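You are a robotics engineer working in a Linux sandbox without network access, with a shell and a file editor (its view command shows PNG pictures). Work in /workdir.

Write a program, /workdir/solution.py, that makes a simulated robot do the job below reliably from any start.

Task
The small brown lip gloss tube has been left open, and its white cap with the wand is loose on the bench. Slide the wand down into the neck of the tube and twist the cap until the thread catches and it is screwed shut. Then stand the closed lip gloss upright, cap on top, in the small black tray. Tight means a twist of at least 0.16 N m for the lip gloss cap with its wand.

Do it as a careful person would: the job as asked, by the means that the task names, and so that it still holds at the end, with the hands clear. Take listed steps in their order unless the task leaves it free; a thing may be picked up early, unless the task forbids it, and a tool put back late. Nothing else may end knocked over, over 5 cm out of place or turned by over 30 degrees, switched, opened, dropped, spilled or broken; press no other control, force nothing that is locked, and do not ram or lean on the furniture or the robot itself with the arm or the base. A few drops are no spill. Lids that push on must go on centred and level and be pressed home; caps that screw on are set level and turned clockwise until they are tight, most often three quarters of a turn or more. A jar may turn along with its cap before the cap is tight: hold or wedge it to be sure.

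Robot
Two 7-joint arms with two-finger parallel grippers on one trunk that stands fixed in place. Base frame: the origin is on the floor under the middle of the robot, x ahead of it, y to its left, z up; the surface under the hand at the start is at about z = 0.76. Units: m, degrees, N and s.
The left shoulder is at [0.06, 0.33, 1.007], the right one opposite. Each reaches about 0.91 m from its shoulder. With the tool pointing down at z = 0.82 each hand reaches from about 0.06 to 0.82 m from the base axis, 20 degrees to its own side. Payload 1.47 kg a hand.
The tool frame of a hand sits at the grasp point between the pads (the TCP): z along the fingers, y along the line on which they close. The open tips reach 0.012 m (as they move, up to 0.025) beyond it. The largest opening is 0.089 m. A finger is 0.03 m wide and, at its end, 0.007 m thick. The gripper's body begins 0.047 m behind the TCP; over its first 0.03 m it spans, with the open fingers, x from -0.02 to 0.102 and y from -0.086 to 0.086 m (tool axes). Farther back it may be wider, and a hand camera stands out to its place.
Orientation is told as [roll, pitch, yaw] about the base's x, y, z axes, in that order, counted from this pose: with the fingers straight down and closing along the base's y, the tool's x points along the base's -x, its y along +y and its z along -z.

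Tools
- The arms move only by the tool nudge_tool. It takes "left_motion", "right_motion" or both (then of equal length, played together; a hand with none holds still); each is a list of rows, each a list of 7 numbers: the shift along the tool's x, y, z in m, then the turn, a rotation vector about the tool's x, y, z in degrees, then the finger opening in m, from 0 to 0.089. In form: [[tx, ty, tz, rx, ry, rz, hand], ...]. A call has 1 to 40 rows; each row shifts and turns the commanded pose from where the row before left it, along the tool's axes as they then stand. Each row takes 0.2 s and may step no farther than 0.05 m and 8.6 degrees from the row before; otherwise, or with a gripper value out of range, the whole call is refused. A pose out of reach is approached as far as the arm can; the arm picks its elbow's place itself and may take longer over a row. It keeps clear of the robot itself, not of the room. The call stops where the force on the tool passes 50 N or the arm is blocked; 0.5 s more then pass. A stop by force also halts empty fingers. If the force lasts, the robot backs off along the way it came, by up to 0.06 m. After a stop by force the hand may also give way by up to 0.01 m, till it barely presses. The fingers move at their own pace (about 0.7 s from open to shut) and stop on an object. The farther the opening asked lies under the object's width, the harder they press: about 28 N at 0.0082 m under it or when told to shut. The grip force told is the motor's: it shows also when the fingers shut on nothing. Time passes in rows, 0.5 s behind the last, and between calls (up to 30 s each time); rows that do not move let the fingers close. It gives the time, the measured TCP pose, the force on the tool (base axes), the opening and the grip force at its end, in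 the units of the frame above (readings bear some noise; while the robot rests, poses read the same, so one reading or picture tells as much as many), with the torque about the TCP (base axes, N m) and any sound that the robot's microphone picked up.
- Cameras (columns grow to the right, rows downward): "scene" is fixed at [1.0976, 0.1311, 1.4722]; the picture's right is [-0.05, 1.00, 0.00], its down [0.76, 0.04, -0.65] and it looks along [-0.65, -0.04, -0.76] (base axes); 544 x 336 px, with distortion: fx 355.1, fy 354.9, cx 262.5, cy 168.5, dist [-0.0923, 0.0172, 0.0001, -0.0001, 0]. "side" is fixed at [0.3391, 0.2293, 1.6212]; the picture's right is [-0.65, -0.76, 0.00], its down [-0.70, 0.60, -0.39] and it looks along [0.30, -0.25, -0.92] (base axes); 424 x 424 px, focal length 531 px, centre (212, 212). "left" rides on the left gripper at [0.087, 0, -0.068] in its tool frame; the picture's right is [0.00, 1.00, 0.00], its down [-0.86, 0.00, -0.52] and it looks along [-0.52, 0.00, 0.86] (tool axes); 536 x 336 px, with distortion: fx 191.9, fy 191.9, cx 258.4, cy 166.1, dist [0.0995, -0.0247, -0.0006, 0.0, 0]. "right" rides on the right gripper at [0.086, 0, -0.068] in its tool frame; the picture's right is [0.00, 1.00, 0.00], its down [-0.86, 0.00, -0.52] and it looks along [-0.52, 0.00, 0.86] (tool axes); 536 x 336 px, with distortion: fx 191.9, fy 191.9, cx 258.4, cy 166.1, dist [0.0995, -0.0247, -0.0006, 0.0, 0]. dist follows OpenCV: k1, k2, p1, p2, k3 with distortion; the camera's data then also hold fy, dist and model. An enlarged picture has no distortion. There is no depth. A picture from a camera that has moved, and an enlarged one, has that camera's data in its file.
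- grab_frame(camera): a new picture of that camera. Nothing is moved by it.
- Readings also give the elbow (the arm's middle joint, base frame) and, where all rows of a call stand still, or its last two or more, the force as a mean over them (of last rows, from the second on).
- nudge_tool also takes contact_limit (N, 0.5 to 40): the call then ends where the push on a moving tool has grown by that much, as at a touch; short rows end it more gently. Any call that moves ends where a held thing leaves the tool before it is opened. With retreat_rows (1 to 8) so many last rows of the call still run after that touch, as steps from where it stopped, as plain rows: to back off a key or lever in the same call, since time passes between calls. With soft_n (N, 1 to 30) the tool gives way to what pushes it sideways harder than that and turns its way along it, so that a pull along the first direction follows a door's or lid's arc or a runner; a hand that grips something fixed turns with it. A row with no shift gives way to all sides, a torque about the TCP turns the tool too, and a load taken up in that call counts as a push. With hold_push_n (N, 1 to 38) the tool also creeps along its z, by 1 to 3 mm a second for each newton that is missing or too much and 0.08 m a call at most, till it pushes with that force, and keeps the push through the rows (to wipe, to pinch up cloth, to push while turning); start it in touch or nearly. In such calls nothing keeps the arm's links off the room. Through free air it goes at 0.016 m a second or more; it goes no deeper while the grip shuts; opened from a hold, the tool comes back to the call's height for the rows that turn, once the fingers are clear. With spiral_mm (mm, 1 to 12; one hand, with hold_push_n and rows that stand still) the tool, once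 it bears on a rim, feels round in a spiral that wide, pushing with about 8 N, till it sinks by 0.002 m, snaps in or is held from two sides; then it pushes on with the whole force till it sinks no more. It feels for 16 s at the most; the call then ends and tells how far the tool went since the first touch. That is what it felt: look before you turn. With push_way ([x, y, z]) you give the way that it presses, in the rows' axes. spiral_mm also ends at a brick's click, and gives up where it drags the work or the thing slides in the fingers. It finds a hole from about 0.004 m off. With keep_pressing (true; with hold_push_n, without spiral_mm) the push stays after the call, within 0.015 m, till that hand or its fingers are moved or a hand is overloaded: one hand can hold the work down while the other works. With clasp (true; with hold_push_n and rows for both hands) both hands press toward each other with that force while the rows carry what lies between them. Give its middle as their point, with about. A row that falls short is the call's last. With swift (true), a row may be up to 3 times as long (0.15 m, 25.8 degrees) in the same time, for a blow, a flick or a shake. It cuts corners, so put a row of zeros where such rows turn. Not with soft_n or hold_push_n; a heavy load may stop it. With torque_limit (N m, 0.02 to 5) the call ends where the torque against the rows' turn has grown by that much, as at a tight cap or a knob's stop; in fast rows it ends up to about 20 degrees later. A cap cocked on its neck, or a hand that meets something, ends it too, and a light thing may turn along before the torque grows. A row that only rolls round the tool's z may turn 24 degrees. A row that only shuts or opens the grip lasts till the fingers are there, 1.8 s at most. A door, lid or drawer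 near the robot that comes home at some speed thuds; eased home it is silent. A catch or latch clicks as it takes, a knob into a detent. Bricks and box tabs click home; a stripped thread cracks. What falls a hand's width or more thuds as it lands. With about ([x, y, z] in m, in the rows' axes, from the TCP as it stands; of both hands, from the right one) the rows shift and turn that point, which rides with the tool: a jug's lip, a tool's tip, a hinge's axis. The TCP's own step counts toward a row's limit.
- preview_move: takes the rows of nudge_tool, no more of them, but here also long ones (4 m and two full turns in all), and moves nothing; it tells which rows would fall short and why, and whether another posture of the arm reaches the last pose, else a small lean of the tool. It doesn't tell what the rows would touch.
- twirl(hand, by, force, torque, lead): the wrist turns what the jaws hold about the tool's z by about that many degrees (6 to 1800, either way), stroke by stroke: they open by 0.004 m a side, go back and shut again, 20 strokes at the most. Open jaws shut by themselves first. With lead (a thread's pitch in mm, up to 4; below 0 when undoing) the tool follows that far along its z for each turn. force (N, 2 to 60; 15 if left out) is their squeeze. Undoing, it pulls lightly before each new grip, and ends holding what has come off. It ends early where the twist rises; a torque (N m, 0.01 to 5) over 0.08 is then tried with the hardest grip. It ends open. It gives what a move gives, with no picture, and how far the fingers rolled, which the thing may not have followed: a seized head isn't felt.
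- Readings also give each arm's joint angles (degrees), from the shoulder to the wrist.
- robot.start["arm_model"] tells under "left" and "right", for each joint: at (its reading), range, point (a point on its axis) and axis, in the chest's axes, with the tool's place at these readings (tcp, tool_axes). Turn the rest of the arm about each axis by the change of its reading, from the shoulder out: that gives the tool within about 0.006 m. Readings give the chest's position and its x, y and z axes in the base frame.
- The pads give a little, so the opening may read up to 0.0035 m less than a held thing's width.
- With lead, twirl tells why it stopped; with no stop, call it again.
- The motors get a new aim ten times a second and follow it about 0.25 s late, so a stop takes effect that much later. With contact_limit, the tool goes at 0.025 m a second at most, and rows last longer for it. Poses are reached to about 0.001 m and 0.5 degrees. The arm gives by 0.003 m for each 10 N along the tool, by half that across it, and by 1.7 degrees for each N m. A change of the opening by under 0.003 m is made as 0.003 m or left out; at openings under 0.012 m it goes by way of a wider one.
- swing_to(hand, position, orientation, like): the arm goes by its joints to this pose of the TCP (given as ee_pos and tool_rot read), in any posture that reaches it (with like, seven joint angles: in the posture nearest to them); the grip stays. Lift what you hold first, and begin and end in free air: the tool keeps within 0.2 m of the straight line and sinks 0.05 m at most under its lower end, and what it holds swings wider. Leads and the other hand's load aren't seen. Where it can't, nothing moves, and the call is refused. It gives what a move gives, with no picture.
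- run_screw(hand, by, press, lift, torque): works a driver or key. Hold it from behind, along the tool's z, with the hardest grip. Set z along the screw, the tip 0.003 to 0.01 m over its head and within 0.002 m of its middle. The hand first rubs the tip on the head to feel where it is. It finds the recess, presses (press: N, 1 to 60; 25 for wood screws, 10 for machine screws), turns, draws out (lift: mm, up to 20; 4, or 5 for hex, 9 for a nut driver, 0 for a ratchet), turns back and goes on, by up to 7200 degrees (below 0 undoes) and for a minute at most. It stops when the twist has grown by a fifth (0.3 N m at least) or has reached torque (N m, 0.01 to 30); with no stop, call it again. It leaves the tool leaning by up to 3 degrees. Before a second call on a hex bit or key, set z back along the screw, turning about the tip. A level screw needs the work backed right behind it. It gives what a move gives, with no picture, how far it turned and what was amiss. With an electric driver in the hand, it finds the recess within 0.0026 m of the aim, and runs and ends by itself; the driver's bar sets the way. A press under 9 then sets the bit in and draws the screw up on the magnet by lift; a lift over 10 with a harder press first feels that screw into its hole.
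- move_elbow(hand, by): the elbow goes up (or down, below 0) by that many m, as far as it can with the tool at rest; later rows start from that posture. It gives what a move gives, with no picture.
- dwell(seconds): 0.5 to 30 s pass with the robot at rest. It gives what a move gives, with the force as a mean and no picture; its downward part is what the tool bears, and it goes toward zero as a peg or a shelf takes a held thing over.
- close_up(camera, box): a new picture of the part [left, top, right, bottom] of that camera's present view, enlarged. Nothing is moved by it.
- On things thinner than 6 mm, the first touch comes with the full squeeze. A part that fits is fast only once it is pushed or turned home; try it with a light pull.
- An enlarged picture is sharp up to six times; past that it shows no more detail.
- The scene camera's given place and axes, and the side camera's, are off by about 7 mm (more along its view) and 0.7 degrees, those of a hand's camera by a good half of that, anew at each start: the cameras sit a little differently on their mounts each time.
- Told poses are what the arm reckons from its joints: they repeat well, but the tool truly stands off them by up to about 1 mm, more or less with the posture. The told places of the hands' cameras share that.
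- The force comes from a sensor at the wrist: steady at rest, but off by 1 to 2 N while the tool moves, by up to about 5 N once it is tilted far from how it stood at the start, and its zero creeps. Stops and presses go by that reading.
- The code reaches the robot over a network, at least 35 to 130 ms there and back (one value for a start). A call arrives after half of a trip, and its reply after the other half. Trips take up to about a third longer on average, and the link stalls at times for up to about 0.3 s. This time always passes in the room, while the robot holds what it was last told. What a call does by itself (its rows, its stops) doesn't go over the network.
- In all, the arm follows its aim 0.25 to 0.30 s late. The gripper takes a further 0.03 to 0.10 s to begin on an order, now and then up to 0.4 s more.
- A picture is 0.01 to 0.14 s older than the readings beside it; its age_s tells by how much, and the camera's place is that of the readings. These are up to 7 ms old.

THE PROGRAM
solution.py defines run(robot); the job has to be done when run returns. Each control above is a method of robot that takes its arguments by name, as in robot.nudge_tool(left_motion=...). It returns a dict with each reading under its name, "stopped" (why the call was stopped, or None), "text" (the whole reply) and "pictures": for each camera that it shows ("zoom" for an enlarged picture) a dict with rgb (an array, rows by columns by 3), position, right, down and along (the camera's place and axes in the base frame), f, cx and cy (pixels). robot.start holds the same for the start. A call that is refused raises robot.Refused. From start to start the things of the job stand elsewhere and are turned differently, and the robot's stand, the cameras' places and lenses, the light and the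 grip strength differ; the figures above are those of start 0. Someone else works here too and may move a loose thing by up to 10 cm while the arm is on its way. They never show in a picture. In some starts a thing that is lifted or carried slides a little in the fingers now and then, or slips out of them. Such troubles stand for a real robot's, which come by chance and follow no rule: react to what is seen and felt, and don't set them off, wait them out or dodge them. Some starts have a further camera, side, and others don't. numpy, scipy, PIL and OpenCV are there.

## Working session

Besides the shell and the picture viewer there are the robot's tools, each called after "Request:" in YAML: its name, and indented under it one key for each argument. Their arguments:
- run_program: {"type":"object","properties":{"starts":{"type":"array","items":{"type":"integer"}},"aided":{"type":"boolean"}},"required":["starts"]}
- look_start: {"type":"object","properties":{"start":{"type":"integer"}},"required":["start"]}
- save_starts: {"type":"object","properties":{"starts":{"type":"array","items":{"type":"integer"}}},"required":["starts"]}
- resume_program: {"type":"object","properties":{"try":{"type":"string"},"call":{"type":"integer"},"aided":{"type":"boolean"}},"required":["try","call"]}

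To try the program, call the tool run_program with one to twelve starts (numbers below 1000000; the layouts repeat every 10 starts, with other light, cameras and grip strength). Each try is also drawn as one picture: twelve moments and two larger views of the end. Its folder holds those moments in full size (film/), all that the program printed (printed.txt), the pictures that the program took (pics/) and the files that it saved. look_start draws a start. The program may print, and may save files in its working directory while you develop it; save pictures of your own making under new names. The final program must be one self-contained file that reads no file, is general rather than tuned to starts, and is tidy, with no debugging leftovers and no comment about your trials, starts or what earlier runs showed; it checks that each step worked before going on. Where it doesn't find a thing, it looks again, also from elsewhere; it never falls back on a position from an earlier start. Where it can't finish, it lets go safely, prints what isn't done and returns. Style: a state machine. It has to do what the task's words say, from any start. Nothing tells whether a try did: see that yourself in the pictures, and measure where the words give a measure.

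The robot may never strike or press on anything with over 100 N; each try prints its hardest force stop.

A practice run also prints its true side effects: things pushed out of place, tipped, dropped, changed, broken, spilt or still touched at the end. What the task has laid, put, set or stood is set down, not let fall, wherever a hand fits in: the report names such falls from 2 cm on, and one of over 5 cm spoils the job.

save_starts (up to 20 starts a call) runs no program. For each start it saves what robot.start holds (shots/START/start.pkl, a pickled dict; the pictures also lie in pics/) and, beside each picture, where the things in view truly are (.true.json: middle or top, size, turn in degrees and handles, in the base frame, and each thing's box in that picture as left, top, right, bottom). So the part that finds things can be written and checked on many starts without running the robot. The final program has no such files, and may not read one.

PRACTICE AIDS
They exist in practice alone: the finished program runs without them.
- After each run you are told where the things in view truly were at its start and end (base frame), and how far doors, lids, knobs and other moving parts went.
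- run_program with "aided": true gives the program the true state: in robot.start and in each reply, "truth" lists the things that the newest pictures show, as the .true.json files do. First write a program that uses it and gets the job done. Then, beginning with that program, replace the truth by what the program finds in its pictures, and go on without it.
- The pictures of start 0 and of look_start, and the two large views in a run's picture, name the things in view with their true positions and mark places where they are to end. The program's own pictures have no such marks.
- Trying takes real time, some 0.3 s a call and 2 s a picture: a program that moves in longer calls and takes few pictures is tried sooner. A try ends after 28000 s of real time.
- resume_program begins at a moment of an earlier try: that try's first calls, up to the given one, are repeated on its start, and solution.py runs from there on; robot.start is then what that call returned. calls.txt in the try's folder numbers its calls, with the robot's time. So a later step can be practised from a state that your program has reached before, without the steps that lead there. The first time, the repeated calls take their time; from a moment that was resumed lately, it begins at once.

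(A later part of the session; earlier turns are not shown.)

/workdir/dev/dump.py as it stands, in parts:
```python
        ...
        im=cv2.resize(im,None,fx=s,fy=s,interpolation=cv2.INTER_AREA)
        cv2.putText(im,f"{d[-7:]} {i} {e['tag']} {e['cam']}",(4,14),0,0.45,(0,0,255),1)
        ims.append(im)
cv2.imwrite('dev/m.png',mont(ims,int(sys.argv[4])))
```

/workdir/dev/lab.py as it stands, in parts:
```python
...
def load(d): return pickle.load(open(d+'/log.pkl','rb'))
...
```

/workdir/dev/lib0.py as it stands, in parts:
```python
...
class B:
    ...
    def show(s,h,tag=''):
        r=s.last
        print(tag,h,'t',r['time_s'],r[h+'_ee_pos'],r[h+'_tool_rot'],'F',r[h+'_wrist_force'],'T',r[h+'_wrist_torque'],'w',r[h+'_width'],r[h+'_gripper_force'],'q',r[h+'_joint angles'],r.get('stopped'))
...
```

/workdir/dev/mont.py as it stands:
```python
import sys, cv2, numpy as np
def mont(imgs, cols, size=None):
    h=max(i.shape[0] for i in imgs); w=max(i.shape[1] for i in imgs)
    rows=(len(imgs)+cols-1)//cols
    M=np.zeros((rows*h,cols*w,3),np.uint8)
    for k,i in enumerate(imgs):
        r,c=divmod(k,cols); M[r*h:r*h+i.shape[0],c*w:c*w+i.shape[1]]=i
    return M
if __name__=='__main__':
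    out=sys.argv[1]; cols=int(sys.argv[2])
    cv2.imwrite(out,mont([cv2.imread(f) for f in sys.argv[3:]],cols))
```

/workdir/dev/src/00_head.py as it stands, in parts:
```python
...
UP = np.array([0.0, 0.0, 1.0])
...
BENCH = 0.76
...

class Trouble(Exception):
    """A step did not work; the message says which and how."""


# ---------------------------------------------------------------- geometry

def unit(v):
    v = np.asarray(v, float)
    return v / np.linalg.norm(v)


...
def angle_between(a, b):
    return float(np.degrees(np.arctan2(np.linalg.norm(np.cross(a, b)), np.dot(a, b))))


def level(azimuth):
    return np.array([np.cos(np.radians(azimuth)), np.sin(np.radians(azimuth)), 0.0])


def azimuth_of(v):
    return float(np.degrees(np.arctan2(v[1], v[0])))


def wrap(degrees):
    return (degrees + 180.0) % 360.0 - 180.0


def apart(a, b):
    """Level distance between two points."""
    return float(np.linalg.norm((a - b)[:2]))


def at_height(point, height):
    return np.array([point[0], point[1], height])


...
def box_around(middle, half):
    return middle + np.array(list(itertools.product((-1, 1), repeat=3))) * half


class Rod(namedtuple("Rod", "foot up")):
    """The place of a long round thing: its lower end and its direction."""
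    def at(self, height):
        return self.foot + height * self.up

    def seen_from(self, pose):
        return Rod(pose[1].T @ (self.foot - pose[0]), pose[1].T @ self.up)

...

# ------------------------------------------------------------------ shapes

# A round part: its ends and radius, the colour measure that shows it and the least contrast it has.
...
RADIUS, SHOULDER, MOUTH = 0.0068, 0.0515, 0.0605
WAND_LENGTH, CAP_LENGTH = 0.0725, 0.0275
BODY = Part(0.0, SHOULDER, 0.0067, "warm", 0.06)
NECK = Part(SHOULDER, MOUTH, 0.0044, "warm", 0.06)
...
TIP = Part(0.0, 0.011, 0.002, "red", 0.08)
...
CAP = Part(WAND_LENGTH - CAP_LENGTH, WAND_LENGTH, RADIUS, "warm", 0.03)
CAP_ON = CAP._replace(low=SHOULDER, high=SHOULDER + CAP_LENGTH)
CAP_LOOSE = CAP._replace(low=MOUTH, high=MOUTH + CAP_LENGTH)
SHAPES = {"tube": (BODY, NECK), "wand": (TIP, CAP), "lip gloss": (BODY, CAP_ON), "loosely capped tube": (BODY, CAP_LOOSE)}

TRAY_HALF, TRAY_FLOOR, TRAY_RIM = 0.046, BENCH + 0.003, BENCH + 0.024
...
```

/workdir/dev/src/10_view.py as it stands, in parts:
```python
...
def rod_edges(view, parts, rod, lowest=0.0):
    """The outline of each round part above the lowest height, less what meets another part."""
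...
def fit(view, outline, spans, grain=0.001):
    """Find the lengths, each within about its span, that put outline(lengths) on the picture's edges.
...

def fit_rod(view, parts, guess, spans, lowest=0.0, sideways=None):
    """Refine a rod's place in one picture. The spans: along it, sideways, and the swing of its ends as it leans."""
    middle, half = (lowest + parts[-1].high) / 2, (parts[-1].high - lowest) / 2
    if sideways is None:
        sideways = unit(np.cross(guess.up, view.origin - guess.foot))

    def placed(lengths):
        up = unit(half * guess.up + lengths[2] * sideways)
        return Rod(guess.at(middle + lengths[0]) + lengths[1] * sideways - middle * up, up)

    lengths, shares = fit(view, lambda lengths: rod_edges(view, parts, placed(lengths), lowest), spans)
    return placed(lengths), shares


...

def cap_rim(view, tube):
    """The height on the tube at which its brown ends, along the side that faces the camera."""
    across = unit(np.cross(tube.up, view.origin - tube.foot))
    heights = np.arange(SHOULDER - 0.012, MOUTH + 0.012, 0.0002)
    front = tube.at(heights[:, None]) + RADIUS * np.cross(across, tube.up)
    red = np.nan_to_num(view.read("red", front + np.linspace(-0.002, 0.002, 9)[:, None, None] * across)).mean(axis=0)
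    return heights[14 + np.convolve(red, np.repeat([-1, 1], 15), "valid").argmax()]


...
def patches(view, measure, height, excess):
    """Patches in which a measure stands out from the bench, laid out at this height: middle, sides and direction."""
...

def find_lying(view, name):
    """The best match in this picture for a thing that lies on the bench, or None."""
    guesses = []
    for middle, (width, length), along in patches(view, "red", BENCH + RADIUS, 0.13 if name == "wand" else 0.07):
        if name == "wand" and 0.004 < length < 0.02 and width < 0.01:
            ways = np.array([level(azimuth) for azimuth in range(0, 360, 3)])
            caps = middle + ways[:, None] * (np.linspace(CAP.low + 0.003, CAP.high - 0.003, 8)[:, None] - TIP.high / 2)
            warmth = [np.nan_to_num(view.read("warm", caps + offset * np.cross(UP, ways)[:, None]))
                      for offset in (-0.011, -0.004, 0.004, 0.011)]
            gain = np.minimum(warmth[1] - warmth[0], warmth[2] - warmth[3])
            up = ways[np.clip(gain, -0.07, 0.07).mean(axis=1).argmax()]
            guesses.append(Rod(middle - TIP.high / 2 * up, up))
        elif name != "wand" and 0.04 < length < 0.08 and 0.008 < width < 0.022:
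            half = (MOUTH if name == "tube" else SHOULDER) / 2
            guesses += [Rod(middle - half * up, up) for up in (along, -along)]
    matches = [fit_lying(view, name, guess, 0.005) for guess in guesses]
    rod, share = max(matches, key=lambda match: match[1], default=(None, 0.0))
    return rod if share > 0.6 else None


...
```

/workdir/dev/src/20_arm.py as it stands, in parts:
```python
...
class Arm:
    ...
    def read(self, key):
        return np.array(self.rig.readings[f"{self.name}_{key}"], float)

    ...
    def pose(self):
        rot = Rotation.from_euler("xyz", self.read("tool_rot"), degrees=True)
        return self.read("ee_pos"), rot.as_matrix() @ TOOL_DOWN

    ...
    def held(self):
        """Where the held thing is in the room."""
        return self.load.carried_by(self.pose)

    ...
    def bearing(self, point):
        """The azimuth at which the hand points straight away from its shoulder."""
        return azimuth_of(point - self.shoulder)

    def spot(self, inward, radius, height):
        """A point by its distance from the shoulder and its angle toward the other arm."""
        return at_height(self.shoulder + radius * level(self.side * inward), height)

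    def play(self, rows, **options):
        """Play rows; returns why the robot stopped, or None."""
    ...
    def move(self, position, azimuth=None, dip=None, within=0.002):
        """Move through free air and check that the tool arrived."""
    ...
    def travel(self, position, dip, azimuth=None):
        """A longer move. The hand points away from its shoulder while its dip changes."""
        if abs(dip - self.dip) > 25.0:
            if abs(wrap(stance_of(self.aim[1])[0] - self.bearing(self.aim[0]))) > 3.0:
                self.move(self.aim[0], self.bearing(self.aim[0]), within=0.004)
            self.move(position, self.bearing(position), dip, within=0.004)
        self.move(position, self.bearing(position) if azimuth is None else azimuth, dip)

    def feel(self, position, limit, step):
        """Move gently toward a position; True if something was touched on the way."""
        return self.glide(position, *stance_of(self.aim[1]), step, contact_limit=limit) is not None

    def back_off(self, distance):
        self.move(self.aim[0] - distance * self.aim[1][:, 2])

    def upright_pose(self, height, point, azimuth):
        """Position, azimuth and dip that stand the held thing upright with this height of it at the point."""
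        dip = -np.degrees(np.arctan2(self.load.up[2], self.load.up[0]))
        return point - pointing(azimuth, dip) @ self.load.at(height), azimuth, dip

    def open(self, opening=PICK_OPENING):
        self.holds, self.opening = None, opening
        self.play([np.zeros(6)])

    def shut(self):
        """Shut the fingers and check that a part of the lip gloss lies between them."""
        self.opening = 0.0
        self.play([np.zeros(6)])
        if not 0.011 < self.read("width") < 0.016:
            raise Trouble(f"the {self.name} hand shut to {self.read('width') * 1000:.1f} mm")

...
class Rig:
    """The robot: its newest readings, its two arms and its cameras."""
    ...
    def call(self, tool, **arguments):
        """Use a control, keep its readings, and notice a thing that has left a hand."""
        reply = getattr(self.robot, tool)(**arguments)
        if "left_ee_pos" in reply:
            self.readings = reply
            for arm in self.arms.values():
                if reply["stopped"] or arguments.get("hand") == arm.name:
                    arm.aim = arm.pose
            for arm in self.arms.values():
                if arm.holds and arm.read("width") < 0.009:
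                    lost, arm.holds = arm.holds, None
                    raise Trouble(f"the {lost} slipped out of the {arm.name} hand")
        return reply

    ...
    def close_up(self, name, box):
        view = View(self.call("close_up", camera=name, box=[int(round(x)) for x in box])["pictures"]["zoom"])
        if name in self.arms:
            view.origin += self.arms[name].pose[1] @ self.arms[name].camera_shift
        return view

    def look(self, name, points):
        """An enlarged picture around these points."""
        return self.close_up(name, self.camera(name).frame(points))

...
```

```bash
cd /workdir && cut -c1-200 runs/023_start20/printed.txt
```

```text
tube 146.0 rel -18.0 tilt 0
zero 0.0033333333333333327
0.01 tube 146.0 rel -58.0 tilt 0
0 -43.4 [0.007 0.007 0.007] tube 146.0 rel -60.0 tilt 0
1 -45.7 [0.017 0.007 0.007] tube 146.0 rel -63.0 tilt 0
2 -48.3 [0.007 0.007 0.007] tube 146.0 rel -65.0 tilt 0
3 -50.8 [ 0.017  0.007 -0.003] tube 146.0 rel -68.0 tilt 0
4 -53.0 [0.007 0.007 0.007] tube 146.0 rel -70.0 tilt 0
5 -55.4 [0.017 0.007 0.007] tube 146.0 rel -73.0 tilt 0
6 -57.8 [0.007 0.007 0.007] tube 146.0 rel -75.0 tilt 0
7 -60.0 [0.007 0.007 0.007] tube 146.0 rel -77.0 tilt 0
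8 -62.8 [0.017 0.017 0.017] tube 146.0 rel -80.0 tilt 0
9 -65.0 [0.047 0.037 0.037] tube 146.0 rel -83.0 tilt 0
10 -67.2 [0.057 0.057 0.047] tube 145.0 rel -83.0 tilt 0
11 -69.6 [0.077 0.057 0.057] tube 145.0 rel -84.0 tilt 0
12 -72.0 [0.087 0.077 0.067] tube 145.0 rel -86.0 tilt 0
13 -74.3 [0.087 0.077 0.067] tube 145.0 rel -87.0 tilt 0
14 -76.6 [0.107 0.097 0.097] tube 145.0 rel -88.0 tilt 0
15 -78.9 [0.127 0.117 0.107] tube 145.0 rel -89.0 tilt 0
16 -81.5 [0.127 0.117 0.107] tube 143.0 rel -90.0 tilt 1
17 -84.0 [0.117 0.107 0.087] tube 140.0 rel -89.0 tilt 1
18 -86.6 [0.087 0.067 0.067] tube 138.0 rel -90.0 tilt 1
19 -88.8 [0.087 0.077 0.077] tube 135.0 rel -89.0 tilt 1
20 -91.1 [0.127 0.117 0.117] tube 133.0 rel -89.0 tilt 1
21 -93.4 [0.127 0.107 0.097] tube 131.0 rel -89.0 tilt 1
22 -95.8 [0.137 0.117 0.117] tube 130.0 rel -91.0 tilt 1
23 -98.2 [0.157 0.137 0.127] tube 128.0 rel -91.0 tilt 1
0.17 None 90.0 3 242.7 tube 126.0 rel -93.0 tilt 2
0.2 None 90.0 2 264.7 tube 125.0 rel -93.0 tilt 2
0.3 None 90.0 2 279.9 tube 124.0 rel -94.0 tilt 2
time_s: 279.9
left_ee_pos: [0.5703, -0.0004, 1.0105]
left_tool_rot: [-0.6, 0.0, 6.4]
left_wrist_force: [0.1, 0.0, 0.2]
left_mean force: [-0.02, 0.27, 0.2]
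left_wrist_torque: [0.0, 0.02, 0.0]
left_width: 0.0208
left_gripper_force: 0.0
left_joint angles: [16.9, 28.5, 22.4, 73.6, -10.2, 79.6, -134.9]
left_elbow: [0.229, 0.258, 1.2409]
right_ee_pos: [0.5589, -0.0156, 0.9401]
right_tool_rot: [-132.5, 90.0, 102.5]
right_wrist_force: [-1.9, -0.7, -0.1]
right_mean force: [-1.91, -0.91, -0.25]
right_wrist_torque: [0.0, 0.02, -0.19]
right_width: 0.0132
right_gripper_force: 22.4
right_joint angles: [23.8, 43.5, -8.3, 125.2, -37.2, -84.2, 11.6]
right_elbow: [0.2821, -0.2399, 1.1841]
chest position: [0.0001, -0.0, 1.0069]
chest axes: [[1.0, 0.0, 0.0], [0.0, 1.0, 0.0], [0.0, 0.0, 1.0]]
fingers rolled: 90.0
strokes: 2
```

```bash
cd /workdir && cat > solution.py <<'E'
import numpy as np
def truth(robot):
    r=robot.close_up(camera='right',box=[180,60,340,160])
    t={t['name']:t for t in r['truth']}
    a,b=t['lip gloss'],t['lip gloss cap with its wand']
    return f"tube {a['yaw']} rel {(b['yaw']-a['yaw']+180)%360-180} tilt {a['tilt']} z {a['centre']}"
def row(rz,w): return [0,0,0,0,0,rz,w]
def run(robot):
    print(truth(robot))
    r=robot.nudge_tool(left_motion=[row(0,0.022)]+[row(-20,0.022)]*5)
    for name,rows,count in (('one24',[24],8),('four24',[24]*4,6),('jerk',[24,0,0]*4,6)):
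        for k in range(count):
            j0=robot.nudge_tool(left_motion=[row(0,0.0)])
            r=robot.nudge_tool(left_motion=[row(s,0.0) for s in rows],torque_limit=0.165 if k%2 else 0.18)
            turned=r['left_joint angles'][6]-j0['left_joint angles'][6]
            print(name,0.165 if k%2 else 0.18,bool(r['stopped']),round(turned,1),r['left_wrist_torque'][2],r['left_wrist_force'],truth(robot))
            robot.nudge_tool(left_motion=[row(0,0.022)])
            robot.nudge_tool(left_motion=[row(-abs(turned)/5,0.022)]*5)
E
```

```text
(no output)
```

Request:
resume_program:
  try: "020_start20"
  call: 110
  aided: true

```text
start 20: the program ran to its end; ended at 284 s after 102 calls; force stops 0; side effects: lip gloss is still touched; picture: runs/024_start20/film.png
truly, at the start (base frame, m): lip gloss middle [0.59, 0.12, 0.767], turned -90.0 degrees; black make-up tray top [0.779, 0.133, 0.763], turned -101.0 degrees; lip gloss cap with its wand middle [0.609, 0.0, 0.767], turned -90.0 degrees; make-up tray middle [0.779, 0.133, 0.772], turned -101.0 degrees
truly, at the end (base frame, m): lip gloss middle [0.571, 0.001, 0.951], turned 97.0 degrees; black make-up tray top [0.779, 0.133, 0.763], turned -101.0 degrees; lip gloss cap with its wand middle [0.571, 0.001, 0.964], turned 2.0 degrees; make-up tray middle [0.779, 0.133, 0.772], turned -101.0 degrees; eye pencil middle [0.919, -0.018, 0.835], turned -89.0 degrees; slim lipstick cap middle [0.936, 0.057, 0.828], turned 170.0 degrees; lip crayon middle [0.944, -0.017, 0.827], turned -91.0 degrees; lipstick cap middle [0.937, 0.081, 0.816], turned 172.0 degrees; blusher brush middle [0.964, -0.021, 0.833], turned -89.0 degrees; lipstick cap middle [0.938, 0.106, 0.806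], turned 174.0 degrees; lipstick cap middle [0.963, 0.077, 0.814], turned 176.0 degrees; lipstick cap middle [0.962, 0.102, 0.808], turned 169.0 degrees; liner brush middle [0.995, -0.034, 0.847], turned -89.0 degrees
tube 123.0 rel -93.0 tilt 0 z [0.57, 0.0, 0.952]
one24 0.18 False -23.0 0.07 [-0.9, -0.4, 0.0] tube 123.0 rel -94.0 tilt 0 z [0.57, 0.0, 0.952]
one24 0.165 False -23.1 0.08 [-1.1, -0.4, 0.3] tube 123.0 rel -94.0 tilt 0 z [0.571, 0.001, 0.952]
one24 0.18 False -22.7 0.07 [-1.2, -0.5, 0.1] tube 123.0 rel -94.0 tilt 0 z [0.57, 0.001, 0.952]
one24 0.165 False -23.8 0.06 [-1.8, -0.2, 0.1] tube 122.0 rel -94.0 tilt 0 z [0.571, 0.0, 0.952]
one24 0.18 False -23.1 0.08 [-1.4, -0.4, 0.1] tube 122.0 rel -94.0 tilt 0 z [0.57, 0.0, 0.952]
one24 0.165 False -22.8 0.05 [-0.8, 0.0, 0.0] tube 122.0 rel -94.0 tilt 0 z [0.57, 0.0, 0.952]
one24 0.18 False -22.8 0.06 [-1.2, -1.0, 0.1] tube 122.0 rel -95.0 tilt 0 z [0.571, 0.001, 0.952]
one24 0.165 False -23.0 0.07 [-1.4, 0.0, 0.2] tube 122.0 rel -95.0 tilt 0 z [0.571, 0.0, 0.952]
four24 0.18 False -92.7 0.14 [-0.3, -0.3, 0.0] tube 121.0 rel -95.0 tilt 0 z [0.57, 0.0, 0.952]
four24 0.165 True -88.3 -0.04 [-0.7, 0.3, 0.3] tube 121.0 rel -95.0 tilt 1 z [0.57, 0.0, 0.952]
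four24 0.18 False -91.7 0.06 [-0.8, 0.9, 0.2] tube 102.0 rel -95.0 tilt 0 z [0.571, 0.001, 0.951]
four24 0.165 False -92.8 0.08 [-0.1, 0.4, 0.1] tube 100.0 rel -95.0 tilt 1 z [0.571, 0.001, 0.951]
four24 0.18 False -91.9 0.11 [0.4, 0.1, 0.2] tube 99.0 rel -95.0 tilt 1 z [0.57, 0.001, 0.951]
four24 0.165 False -91.9 0.15 [0.1, 0.3, 0.0] tube 98.0 rel -94.0 tilt 1 z [0.571, 0.001, 0.951]
jerk 0.18 False -92.7 0.13 [0.3, 0.1, 0.3] tube 98.0 rel -95.0 tilt 1 z [0.571, 0.001, 0.952]
jerk 0.165 False -91.5 0.12 [0.0, 0.2, 0.5] tube 97.0 rel -95.0 tilt 1 z [0.571, 0.001, 0.952]
jerk 0.18 False -92.9 0.1 [0.2, -0.1, 0.1] tube 97.0 rel -95.0 tilt 1 z [0.571, 0.001, 0.951]
jerk 0.165 False -92.4 0.07 [0.6, 0.9, 0.0] tube 97.0 rel -95.0 tilt 1 z [0.571, 0.001, 0.952]
jerk 0.18 False -92.7 0.06 [0.6, -0.1, 0.4] tube 97.0 rel -95.0 tilt 1 z [0.571, 0.001, 0.951]
jerk 0.165 False -91.6 0.04 [0.3, 0.0, 0.6] tube 97.0 rel -95.0 tilt 1 z [0.571, 0.001, 0.951]
```

```bash
cd /workdir && cat > dev/show.py <<'E'
import sys,pickle,cv2,numpy as np
sys.path.insert(0,'dev')
from mont import mont
# show.py cols scale run:i,j,k ...
ims=[]
for a in sys.argv[3:]:
    d,idx=a.split(':'); log=pickle.load(open(f'runs/{d}/log.pkl','rb'))
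    for i in idx.split(','):
        e=log[int(i)]
        im=np.ascontiguousarray(np.array(e['pic']['rgb'],np.uint8)[...,::-1]); s=float(sys.argv[2])*336/im.shape[0]
        im=cv2.resize(im,None,fx=s,fy=s,interpolation=cv2.INTER_AREA)
        cv2.putText(im,f"{d[-7:]} {i} {e['tag']} {e['cam']}",(4,14),0,0.45,(0,0,255),1); ims.append(im)
cv2.imwrite('dev/m.png',mont(ims,int(sys.argv[1])))
E
python3 dev/show.py 4 0.7 019_start24:60,61,62,77,88,89,0,11 019_start21:53,64,70,81 020_start3:47,57,58,59; python3 - <<'E'
import pickle
log=pickle.load(open('runs/020_start3/log.pkl','rb'))
print([(i,e['cam'],e['tag'][-6:]) for i,e in enumerate(log[165:215],165)])
E
```

```text
[(165, 'right', 'search'), (166, 'right', 'search'), (167, 'right', 'search'), (168, 'right', 'search'), (169, 'left', 'search'), (170, 'left', 'search'), (171, 'left', 'search'), (172, 'left', 'search'), (173, 'left', 'search'), (174, 'left', 'search'), (175, 'left', 'search'), (176, 'left', 'search'), (177, 'left', 'search'), (178, 'left', 'search'), (179, 'right', 'search'), (180, 'right', 'search'), (181, 'right', 'search'), (182, 'right', 'search'), (183, 'right', 'search'), (184, 'right', 'search'), (185, 'right', 'search'), (186, 'right', 'search'), (187, 'right', 'search'), (188, 'right', 'search'), (189, 'scene', 'search'), (190, 'scene', 'search'), (191, 'scene', 'search'), (192, 'scene', 'search'), (193, 'scene', 'search'), (194, 'scene', 'search'), (195, 'scene', 'search'), (196, 'scene', 'search'), (197, 'scene', 'search'), (198, 'scene', 'search'), (199, 'side', 'search'), (200, 'left', 'search'), (201, 'left', 'search'), (202, 'left', 'search'), (203, 'left', 'search'), (204, 'left', 'search'), (205, 'left', 'search'), (206, 'left', 'search'), (207, 'left', 'search'), (208, 'left', 'search'),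 (209, 'left', 'search'), (210, 'right', 'search'), (211, 'left', 'search'), (212, 'left', 'e:pick'), (213, 'left', 'search'), (214, 'left', 'search')]
```

View /workdir/dev/m.png

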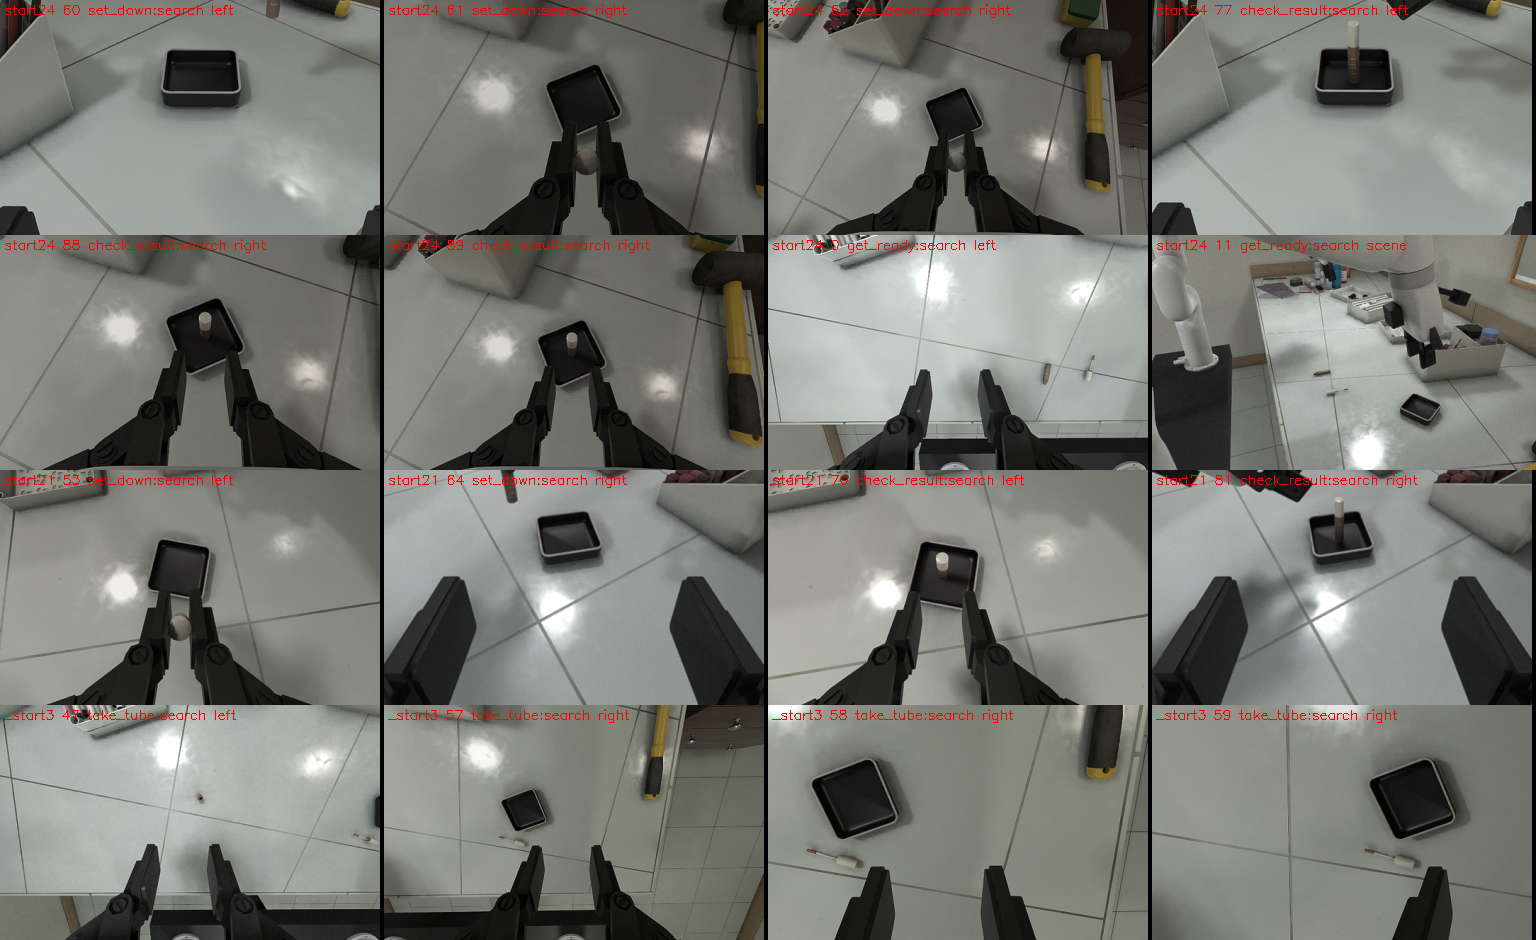

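```bash
cd /workdir && cp -r dev/src dev/src_v1 && python3 - <<'E'
import re
p='dev/src/00_head.py'; s=open(p).read()
s=s.replace('''CAP_LOOSE = CAP._replace(low=MOUTH, high=MOUTH + CAP_LENGTH)
SHAPES = {"tube": (BODY, NECK), "wand": (TIP, CAP), "lip gloss": (BODY, CAP_ON), "loosely capped tube": (BODY, CAP_LOOSE)}
''','''CAP_IN_HAND = CAP_ON._replace(measure="either", contrast=0.05)
SHAPES = {"tube": (BODY, NECK), "wand": (TIP, CAP), "lip gloss": (BODY, CAP_ON)}
GRIP_HEIGHT = {"tube": 0.02, "wand": 0.062, "lip gloss": 0.02}
''')
s=s.replace('''class Trouble(Exception):
    """A step did not work; the message says which and how."""
''','''class Trouble(Exception):
    """A step did not work; the message says which and how."""


class Slip(Trouble):
    """A thing has left the hand that held it."""
''')
s=s.replace('''# ------------------------------------------------------------------ shapes
''','''class Sighting(namedtuple("Sighting", "name posture middle rod")):
    """A thing at rest: "lying", "leaning" or "standing", with the point to take it by."""


# ------------------------------------------------------------------ shapes
''')
open(p,'w').write(s)

p='dev/src/10_view.py'; s=open(p).read()
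a=s.index('def fit_rod('); b=s.index('def cap_rim(')
s=s[:a]+'''def fit_rod(view, parts, guess, spans, lowest=0.0, ahead=None, sideways=None):
    """Refine a rod's place in one picture. The spans: ahead, sideways, and the swing of its ends to the side."""
    middle, half = (lowest + parts[-1].high) / 2, (parts[-1].high - lowest) / 2
    ahead = guess.up if ahead is None else ahead
    sideways = unit(np.cross(guess.up, view.origin - guess.foot)) if sideways is None else sideways

    def placed(lengths):
        up = unit(half * guess.up + lengths[2] * sideways)
        return Rod(guess.at(middle) + lengths[0] * ahead + lengths[1] * sideways - middle * up, up)

    lengths, shares = fit(view, lambda lengths: rod_edges(view, parts, placed(lengths), lowest), spans)
    return placed(lengths), shares


'''+s[b:]
a=s.index('def find_lying(')
s=s[:a]+'''def guess_wand(view, tip):
    """The lying wand that has its red tip here: its cap is where the bench looks warmer than on both sides."""
    ways = np.array([level(azimuth) for azimuth in range(0, 360, 3)])
    caps = tip + ways[:, None] * (np.linspace(CAP.low + 0.003, CAP.high - 0.003, 8)[:, None] - TIP.high / 2)
    warmth = [np.nan_to_num(view.read("warm", caps + offset * np.cross(UP, ways)[:, None]))
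              for offset in (-0.011, -0.004, 0.004, 0.011)]
    gain = np.minimum(warmth[1] - warmth[0], warmth[2] - warmth[3])
    up = ways[np.clip(gain, -0.07, 0.07).mean(axis=1).argmax()]
    return Rod(tip - TIP.high / 2 * up, up)


def find_resting(view, name, tray):
    """The best sighting in this picture of a thing that lies or stands on the bench or leans on the tray, or None."""
    parts, brown = SHAPES[name], MOUTH if name == "tube" else SHOULDER
    matches = []
    for middle, (width, length), along in patches(view, "red", BENCH + RADIUS, 0.13 if name == "wand" else 0.07):
        lying = []
        if name == "wand" and 0.004 < length < 0.02 and width < 0.01:
            lying = [guess_wand(view, middle)]
        elif name != "wand" and 0.008 < width < 0.024:
            if 0.04 < length < 0.08:
                lying = [Rod(middle - brown / 2 * up, up) for up in (along, -along)]
            if 0.028 < length < 0.08 and apart(middle, tray) < 1.6 * TRAY_HALF:
                matches.append((0.6, Sighting(name, "leaning", middle, Rod(middle, along))))
            slope = (view.origin - middle) / (view.origin - middle)[2]
            if 0.6 < length / (brown * np.hypot(*slope[:2]) + 2 * RADIUS) < 1.5:
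                guess = Rod(at_height(middle + (brown / 2 - RADIUS) * slope, BENCH), UP)
                rod, shares = fit_rod(view, parts, guess, [0.008, 0.008, 0.00001], ahead=level(0), sideways=level(90))
                matches.append((shares.min() - 0.03, Sighting(name, "standing", rod.at(parts[-1].high - 0.014), rod)))
        for guess in lying:
            rod, shares = fit_rod(view, parts, guess, [0.005] * 3, sideways=np.cross(UP, guess.up))
            matches.append((shares.min(), Sighting(name, "lying", rod.at(GRIP_HEIGHT[name]), rod)))
    share, sighting = max(matches, key=lambda match: match[0], default=(0.0, None))
    return sighting if share >= 0.6 else None


def find_tray(view):
    """A sighting of the black tray, with the middle of its floor, if this picture shows the whole tray."""
    for middle, (width, length), along in patches(view, "dark", (BENCH + TRAY_RIM) / 2, 0.45):
        walls = (TRAY_RIM - BENCH) * apart(view.origin, middle) / (view.origin - middle)[2]
        if 1.7 * TRAY_HALF < width and length < min(2.3 * TRAY_HALF, 1.15 * width) + walls:
            ways = np.array([level(azimuth_of(along) + azimuth) for azimuth in range(0, 360, 10)])
            inside = view.read("dark", middle + 0.6 * TRAY_HALF * ways)
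            around = view.read("dark", middle + (0.6 * length + 0.015) * ways)
            if np.isfinite(around).mean() > 0.8 and np.mean(np.median(inside) - around > 0.35) > 0.7:
                return Sighting("tray", "standing", at_height(middle, TRAY_FLOOR), None)
    return None


'''
open(p,'w').write(s)

p='dev/src/20_arm.py'; s=open(p).read()
s=s.replace('raise Trouble(f"the {lost} slipped','raise Slip(f"the {lost} slipped')
s=s.replace('''    def spot(self, inward''','''    def within_roll(self, azimuth, point):
        """The nearest azimuth that the last joint allows with the fingers pointing down."""
        return self.bearing(point) + np.clip(wrap(azimuth - self.bearing(point)), -168.0, 168.0)

    def spot(self, inward''')
open(p,'w').write(s)
E
cat > dev/src/30_job.py <<'E'
# --------------------------------------------------------------------- job

WORK = np.array([0.57, 0.0, 0.92])   # where the tube's foot is held while it is closed
HOLDER_AZIMUTH, CAPPER_AZIMUTH = 55.0, 50.0   # both turned toward the other arm
PICK_DEPTH, PICK_REACH, STANDING_REACH = 0.019, 0.712, 0.8
LOOKOUT = (0.0, 0.54, 1.05)
FURTHER_LOOKOUTS = ((20.0, 0.62, 1.08), (25.0, 0.45, 1.03), (-15.0, 0.55, 1.05), (5.0, 0.38, 1.0), (10.0, 0.7, 1.05))
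SPARE_SPOTS = [np.array([x, y, BENCH]) for x, ys in ((0.53, (0.0, 0.07, -0.07, 0.14, -0.14)), (0.6, (0.05, -0.05))) for y in ys]
CARRY_DIP = 45.0
THREAD_START = SHOULDER + 0.003   # the height of the cap's rim when it sits on the neck, not yet turned
TIGHT = 0.16
MOST_STEPS, MOST_FAILURES = 150, 5


class Job:
    """The state machine: each state is a method that returns the next state, or None at the end."""

    def __init__(self, robot):
        self.rig = Rig(robot)
        self.holder, self.capper = self.rig.arms.values()
        self.tray = None
        self.cap = "off"   # then "on" the neck, perhaps "askew", and at last "tight"
        self.failures = Counter()   # by state; a slip is nobody's failure

    def run(self):
        state = self.get_ready
        for _ in range(MOST_STEPS):
            try:
                state = state()
            except (Trouble, self.rig.robot.Refused) as trouble:
                print(f"{state.__name__}: {trouble}")
                self.failures[state.__name__] += not isinstance(trouble, Slip)
                if self.failures[state.__name__] > MOST_FAILURES:
                    break
                state = partial(self.take_stock, state.__name__) if False else self.take_stock
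            if state is None:
                return
        self.give_up()

    def next_state(self):
        """The state that follows from what the hands hold."""
        if self.capper.holds == "lip gloss":
            return self.set_down
        if not self.holder.holds:
            return self.take_tube
        return self.take_wand if self.cap == "off" and not self.capper.holds else self.size_up

    # States

    def get_ready(self):
        """Bring both arms into a plain posture, find the tray, and make the nearer hand the capper."""
        for arm in sorted(self.rig.arms.values(), key=lambda arm: -abs(arm.pose[0][1])):
            self.straighten(arm)
        self.locate_tray()
        self.capper, self.holder = sorted(self.rig.arms.values(), key=lambda arm: apart(arm.shoulder, self.tray))
        return self.take_tube

    def take_tube(self):
        """The holder takes the tube, with the cap if that sits on it."""
        self.take(self.holder, {"off": ["tube"], "tight": ["lip gloss"]}.get(self.cap, ["lip gloss", "tube"]))
        if self.holder.holds:
            self.stand_by(self.holder)
        return self.next_state()

    def take_wand(self):
        """The capper takes the cap with the wand."""
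        self.take(self.capper, ["wand"])
        return self.next_state()

    def size_up(self):
        """Hold the tube out, look at it with both hands' cameras, and make it stand plumb."""
        holder, capper = self.holder, self.capper
        azimuth = capper.side * CAPPER_AZIMUTH
        if capper.dip > 25.0:
            capper.travel(capper.spot(30.0, 0.55, 0.99), 0.0)
        capper.move(WORK + 0.07 * UP - 0.12 * level(azimuth), azimuth, 0.0)
        for _ in range(4):
            holder.move(*holder.upright_pose(0.0, WORK, holder.side * HOLDER_AZIMUTH))
            tube = self.sight_tube()
            if angle_between(tube.up, UP) < 1.5 and np.linalg.norm(tube.foot - WORK) < 0.006:
                following = {"on": self.screw_shut, "askew": self.lift_cap, "tight": self.take_over}
                return following.get(self.cap, self.insert_wand if capper.holds else self.take_wand)
        raise Trouble("the tube does not keep its place in the hand")

    def insert_wand(self):
        """Line the wand up over the mouth, slide it in, and let go of the cap once it is over the neck."""
        holder, capper = self.holder, self.capper
        azimuth = capper.side * CAPPER_AZIMUTH
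        over = capper.upright_pose(0.0, holder.held.at(MOUTH + 0.02), azimuth)
        self.cap = "on"
        capper.move(at_height(capper.aim[0], over[0][2]))
        capper.move(*over)
        for gap in (0.012, 0.007, 0.005, 0.006, 0.005, 0.006, 0.005, 0.006):
            tube, wand = self.sight_tip_and_mouth()
            if gap < 0.007 and apart(wand.foot, tube.at(MOUTH)) < 0.0007 and angle_between(wand.up, UP) < 1.5:
                break
            capper.aim = capper.pose
            capper.move(*capper.upright_pose(0.0, tube.at(MOUTH + gap), azimuth))
        else:
            raise Trouble("the wand does not line up with the mouth")
        capper.aim = capper.pose
        capper.feel(capper.aim[0] + tube.at(THREAD_START - CAP.low - 0.001) - wand.foot, limit=2.5, step=0.002)
        if MOUTH - 0.003 < self.rim_by_touch() < MOUTH + 0.006:
            capper.play([np.zeros(6)] * 3, hold_push_n=4.0, spiral_mm=2.0, push_way=(-capper.load.up).tolist())
        if self.rim_by_touch() > MOUTH + 0.006:
            raise Trouble("the wand did not go all the way down the neck")
        capper.open(0.035)
        capper.back_off(0.05)
        return self.screw_shut

    def screw_shut(self):
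        """Take the cap from above and turn it clockwise until it is tight and its gap has closed."""
        holder, capper = self.holder, self.capper
        self.cap = "askew"
        if self.rim_by_sight() > THREAD_START + 0.003:
            raise Trouble("the cap sits on the mouth, not on the thread")
        capper.open(0.03)
        capper.move(at_height(capper.aim[0], WORK[2] + 0.15))
        capper.travel(capper.spot(28.0, 0.55, WORK[2] + 0.16), 90.0)
        above = holder.held.at(CAP_ON.high + 0.05)
        capper.move(above, capper.bearing(WORK))
        capper.move(holder.held.at(CAP_ON.high + 0.013), within=0.0008)
        for _ in range(2):
            if self.rig.call("twirl", hand=capper.name, by=450.0, force=15.0, torque=1.25 * TIGHT, lead=2.0)["stopped"]:
                break
        twist = self.tighten()
        capper.move(above, capper.bearing(WORK))
        if twist < TIGHT / 2:
            raise Trouble("the thread did not catch")
        if self.rim_by_sight() > THREAD_START - 0.001:
            capper.move(holder.held.at(CAP_ON.high + 0.013))
            self.rig.call("twirl", hand=capper.name, by=-400.0, force=30.0)
            raise Trouble("the cap jammed before it was shut")
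        if twist < TIGHT:
            print(f"The cap is as tight as the fingers can turn it, but a twist of {TIGHT} N m was not felt.")
        self.cap, holder.holds = "tight", "lip gloss"
        return self.take_over

    def lift_cap(self):
        """Take a cap that sits askew from the side and draw the wand out, to begin anew."""
        capper, tube = self.capper, self.holder.held
        wand = Rod(tube.at(self.rim_by_sight() - CAP.low), tube.up)
        capper.open(0.035)
        capper.move(wand.at(GRIP_HEIGHT["wand"]) - 0.014 * capper.aim[1][:, 2])
        capper.shut()
        capper.holds, capper.load = "wand", wand.seen_from(capper.pose)
        if capper.feel(capper.aim[0] + 0.012 * tube.up, limit=6.0, step=0.001):
            capper.open(0.035)
            capper.back_off(0.05)
            return self.screw_shut
        return self.insert_wand

    def take_over(self):
        """The capper takes the closed lip gloss by its cap, and the holder lets go."""
        self.take_standing(self.capper, "lip gloss", self.holder.held)
        self.holder.open(0.06)
        self.holder.back_off(0.07)
        return self.set_down

    def set_down(self):
        """Carry the lip gloss to the tray, make it hang plumb, lower it until it touches and let go."""
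        capper = self.capper

        def hold_over_tray(height):
            capper.move(*capper.upright_pose(0.0, at_height(self.tray, height), capper.bearing(self.tray)))

        for _ in range(4):
            hold_over_tray(TRAY_RIM + 0.1)
            self.watch(self.tray)
            if self.locate_tray():
                break
        else:
            raise Trouble("the tray does not keep its place")
        for height in (0.025, 0.012, 0.012, 0.012):
            hold_over_tray(TRAY_RIM + height)
            gloss = self.sight_gloss()
            if height < 0.02 and angle_between(gloss.up, UP) < 2.0:
                break
        nearly = capper.aim[0] - (gloss.foot[2] - TRAY_FLOOR - 0.008) * UP
        touched = capper.feel(nearly, limit=3.0, step=0.004) or capper.feel(nearly - 0.02 * UP, limit=3.0, step=0.001)
        gloss = self.sight_gloss()
        if not touched or abs(gloss.foot[2] - TRAY_FLOOR) > 0.01:
            raise Trouble("the lip gloss did not come to rest on the tray's floor")
        if angle_between(gloss.up, UP) > 4.5:
            raise Trouble("the lip gloss leans too much to be let go")
        self.placed = gloss
        capper.open(0.03)
        capper.back_off(0.15)
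        return self.check_result

    def check_result(self):
        """See that the lip gloss stands upright inside the tray."""
        view = self.rig.look(self.holder.name, box_around(self.placed.at(0.04), [0.025, 0.025, 0.05]))
        gloss, shares = fit_rod(view, (BODY, CAP_IN_HAND), self.placed, [0.005, 0.008, 0.003], lowest=0.02)
        if shares[0] < 0.5 or angle_between(gloss.up, UP) > 5.0:
            raise Trouble("the lip gloss did not stay standing")
        self.locate_tray()
        if apart(gloss.foot, self.tray) > TRAY_HALF - RADIUS:
            raise Trouble("the lip gloss stands outside the tray")
        print("The lip gloss is screwed shut and stands in the tray.")
        return None

    def take_stock(self):
        """After a trouble: get the hands clear of each other, and grip anew where the grips keep failing."""
        holder, capper = self.holder, self.capper
        if self.tray is None:
            return self.get_ready
        if capper.holds == "lip gloss":
            holder.open(0.06)
            capper.move(at_height(capper.aim[0], max(capper.aim[0][2], 0.93)))
            if self.failures["set_down"] not in (2, 4):
                return self.set_down
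        for arm in (capper, holder):
            if not arm.holds:
                arm.open()
        self.stand_by(capper)
        for arm in (capper, holder):
            if not arm.holds:
                self.stand_by(arm)
                self.straighten(arm)
        return self.next_state()

    def give_up(self):
        """Draw the hands back, lay down what they hold, and say what is not done."""
        for step in (self.stand_by, self.lay_down):
            for arm in (self.capper, self.holder):
                try:
                    step(arm)
                except (Trouble, self.rig.robot.Refused) as trouble:
                    print(f"give_up: {trouble}")
        missing = "is not seen to stand in the tray" if self.cap == "tight" else "is neither screwed shut nor in the tray"
        print(f"Not done: the lip gloss {missing}.")
E
```

```text
(no output)
```

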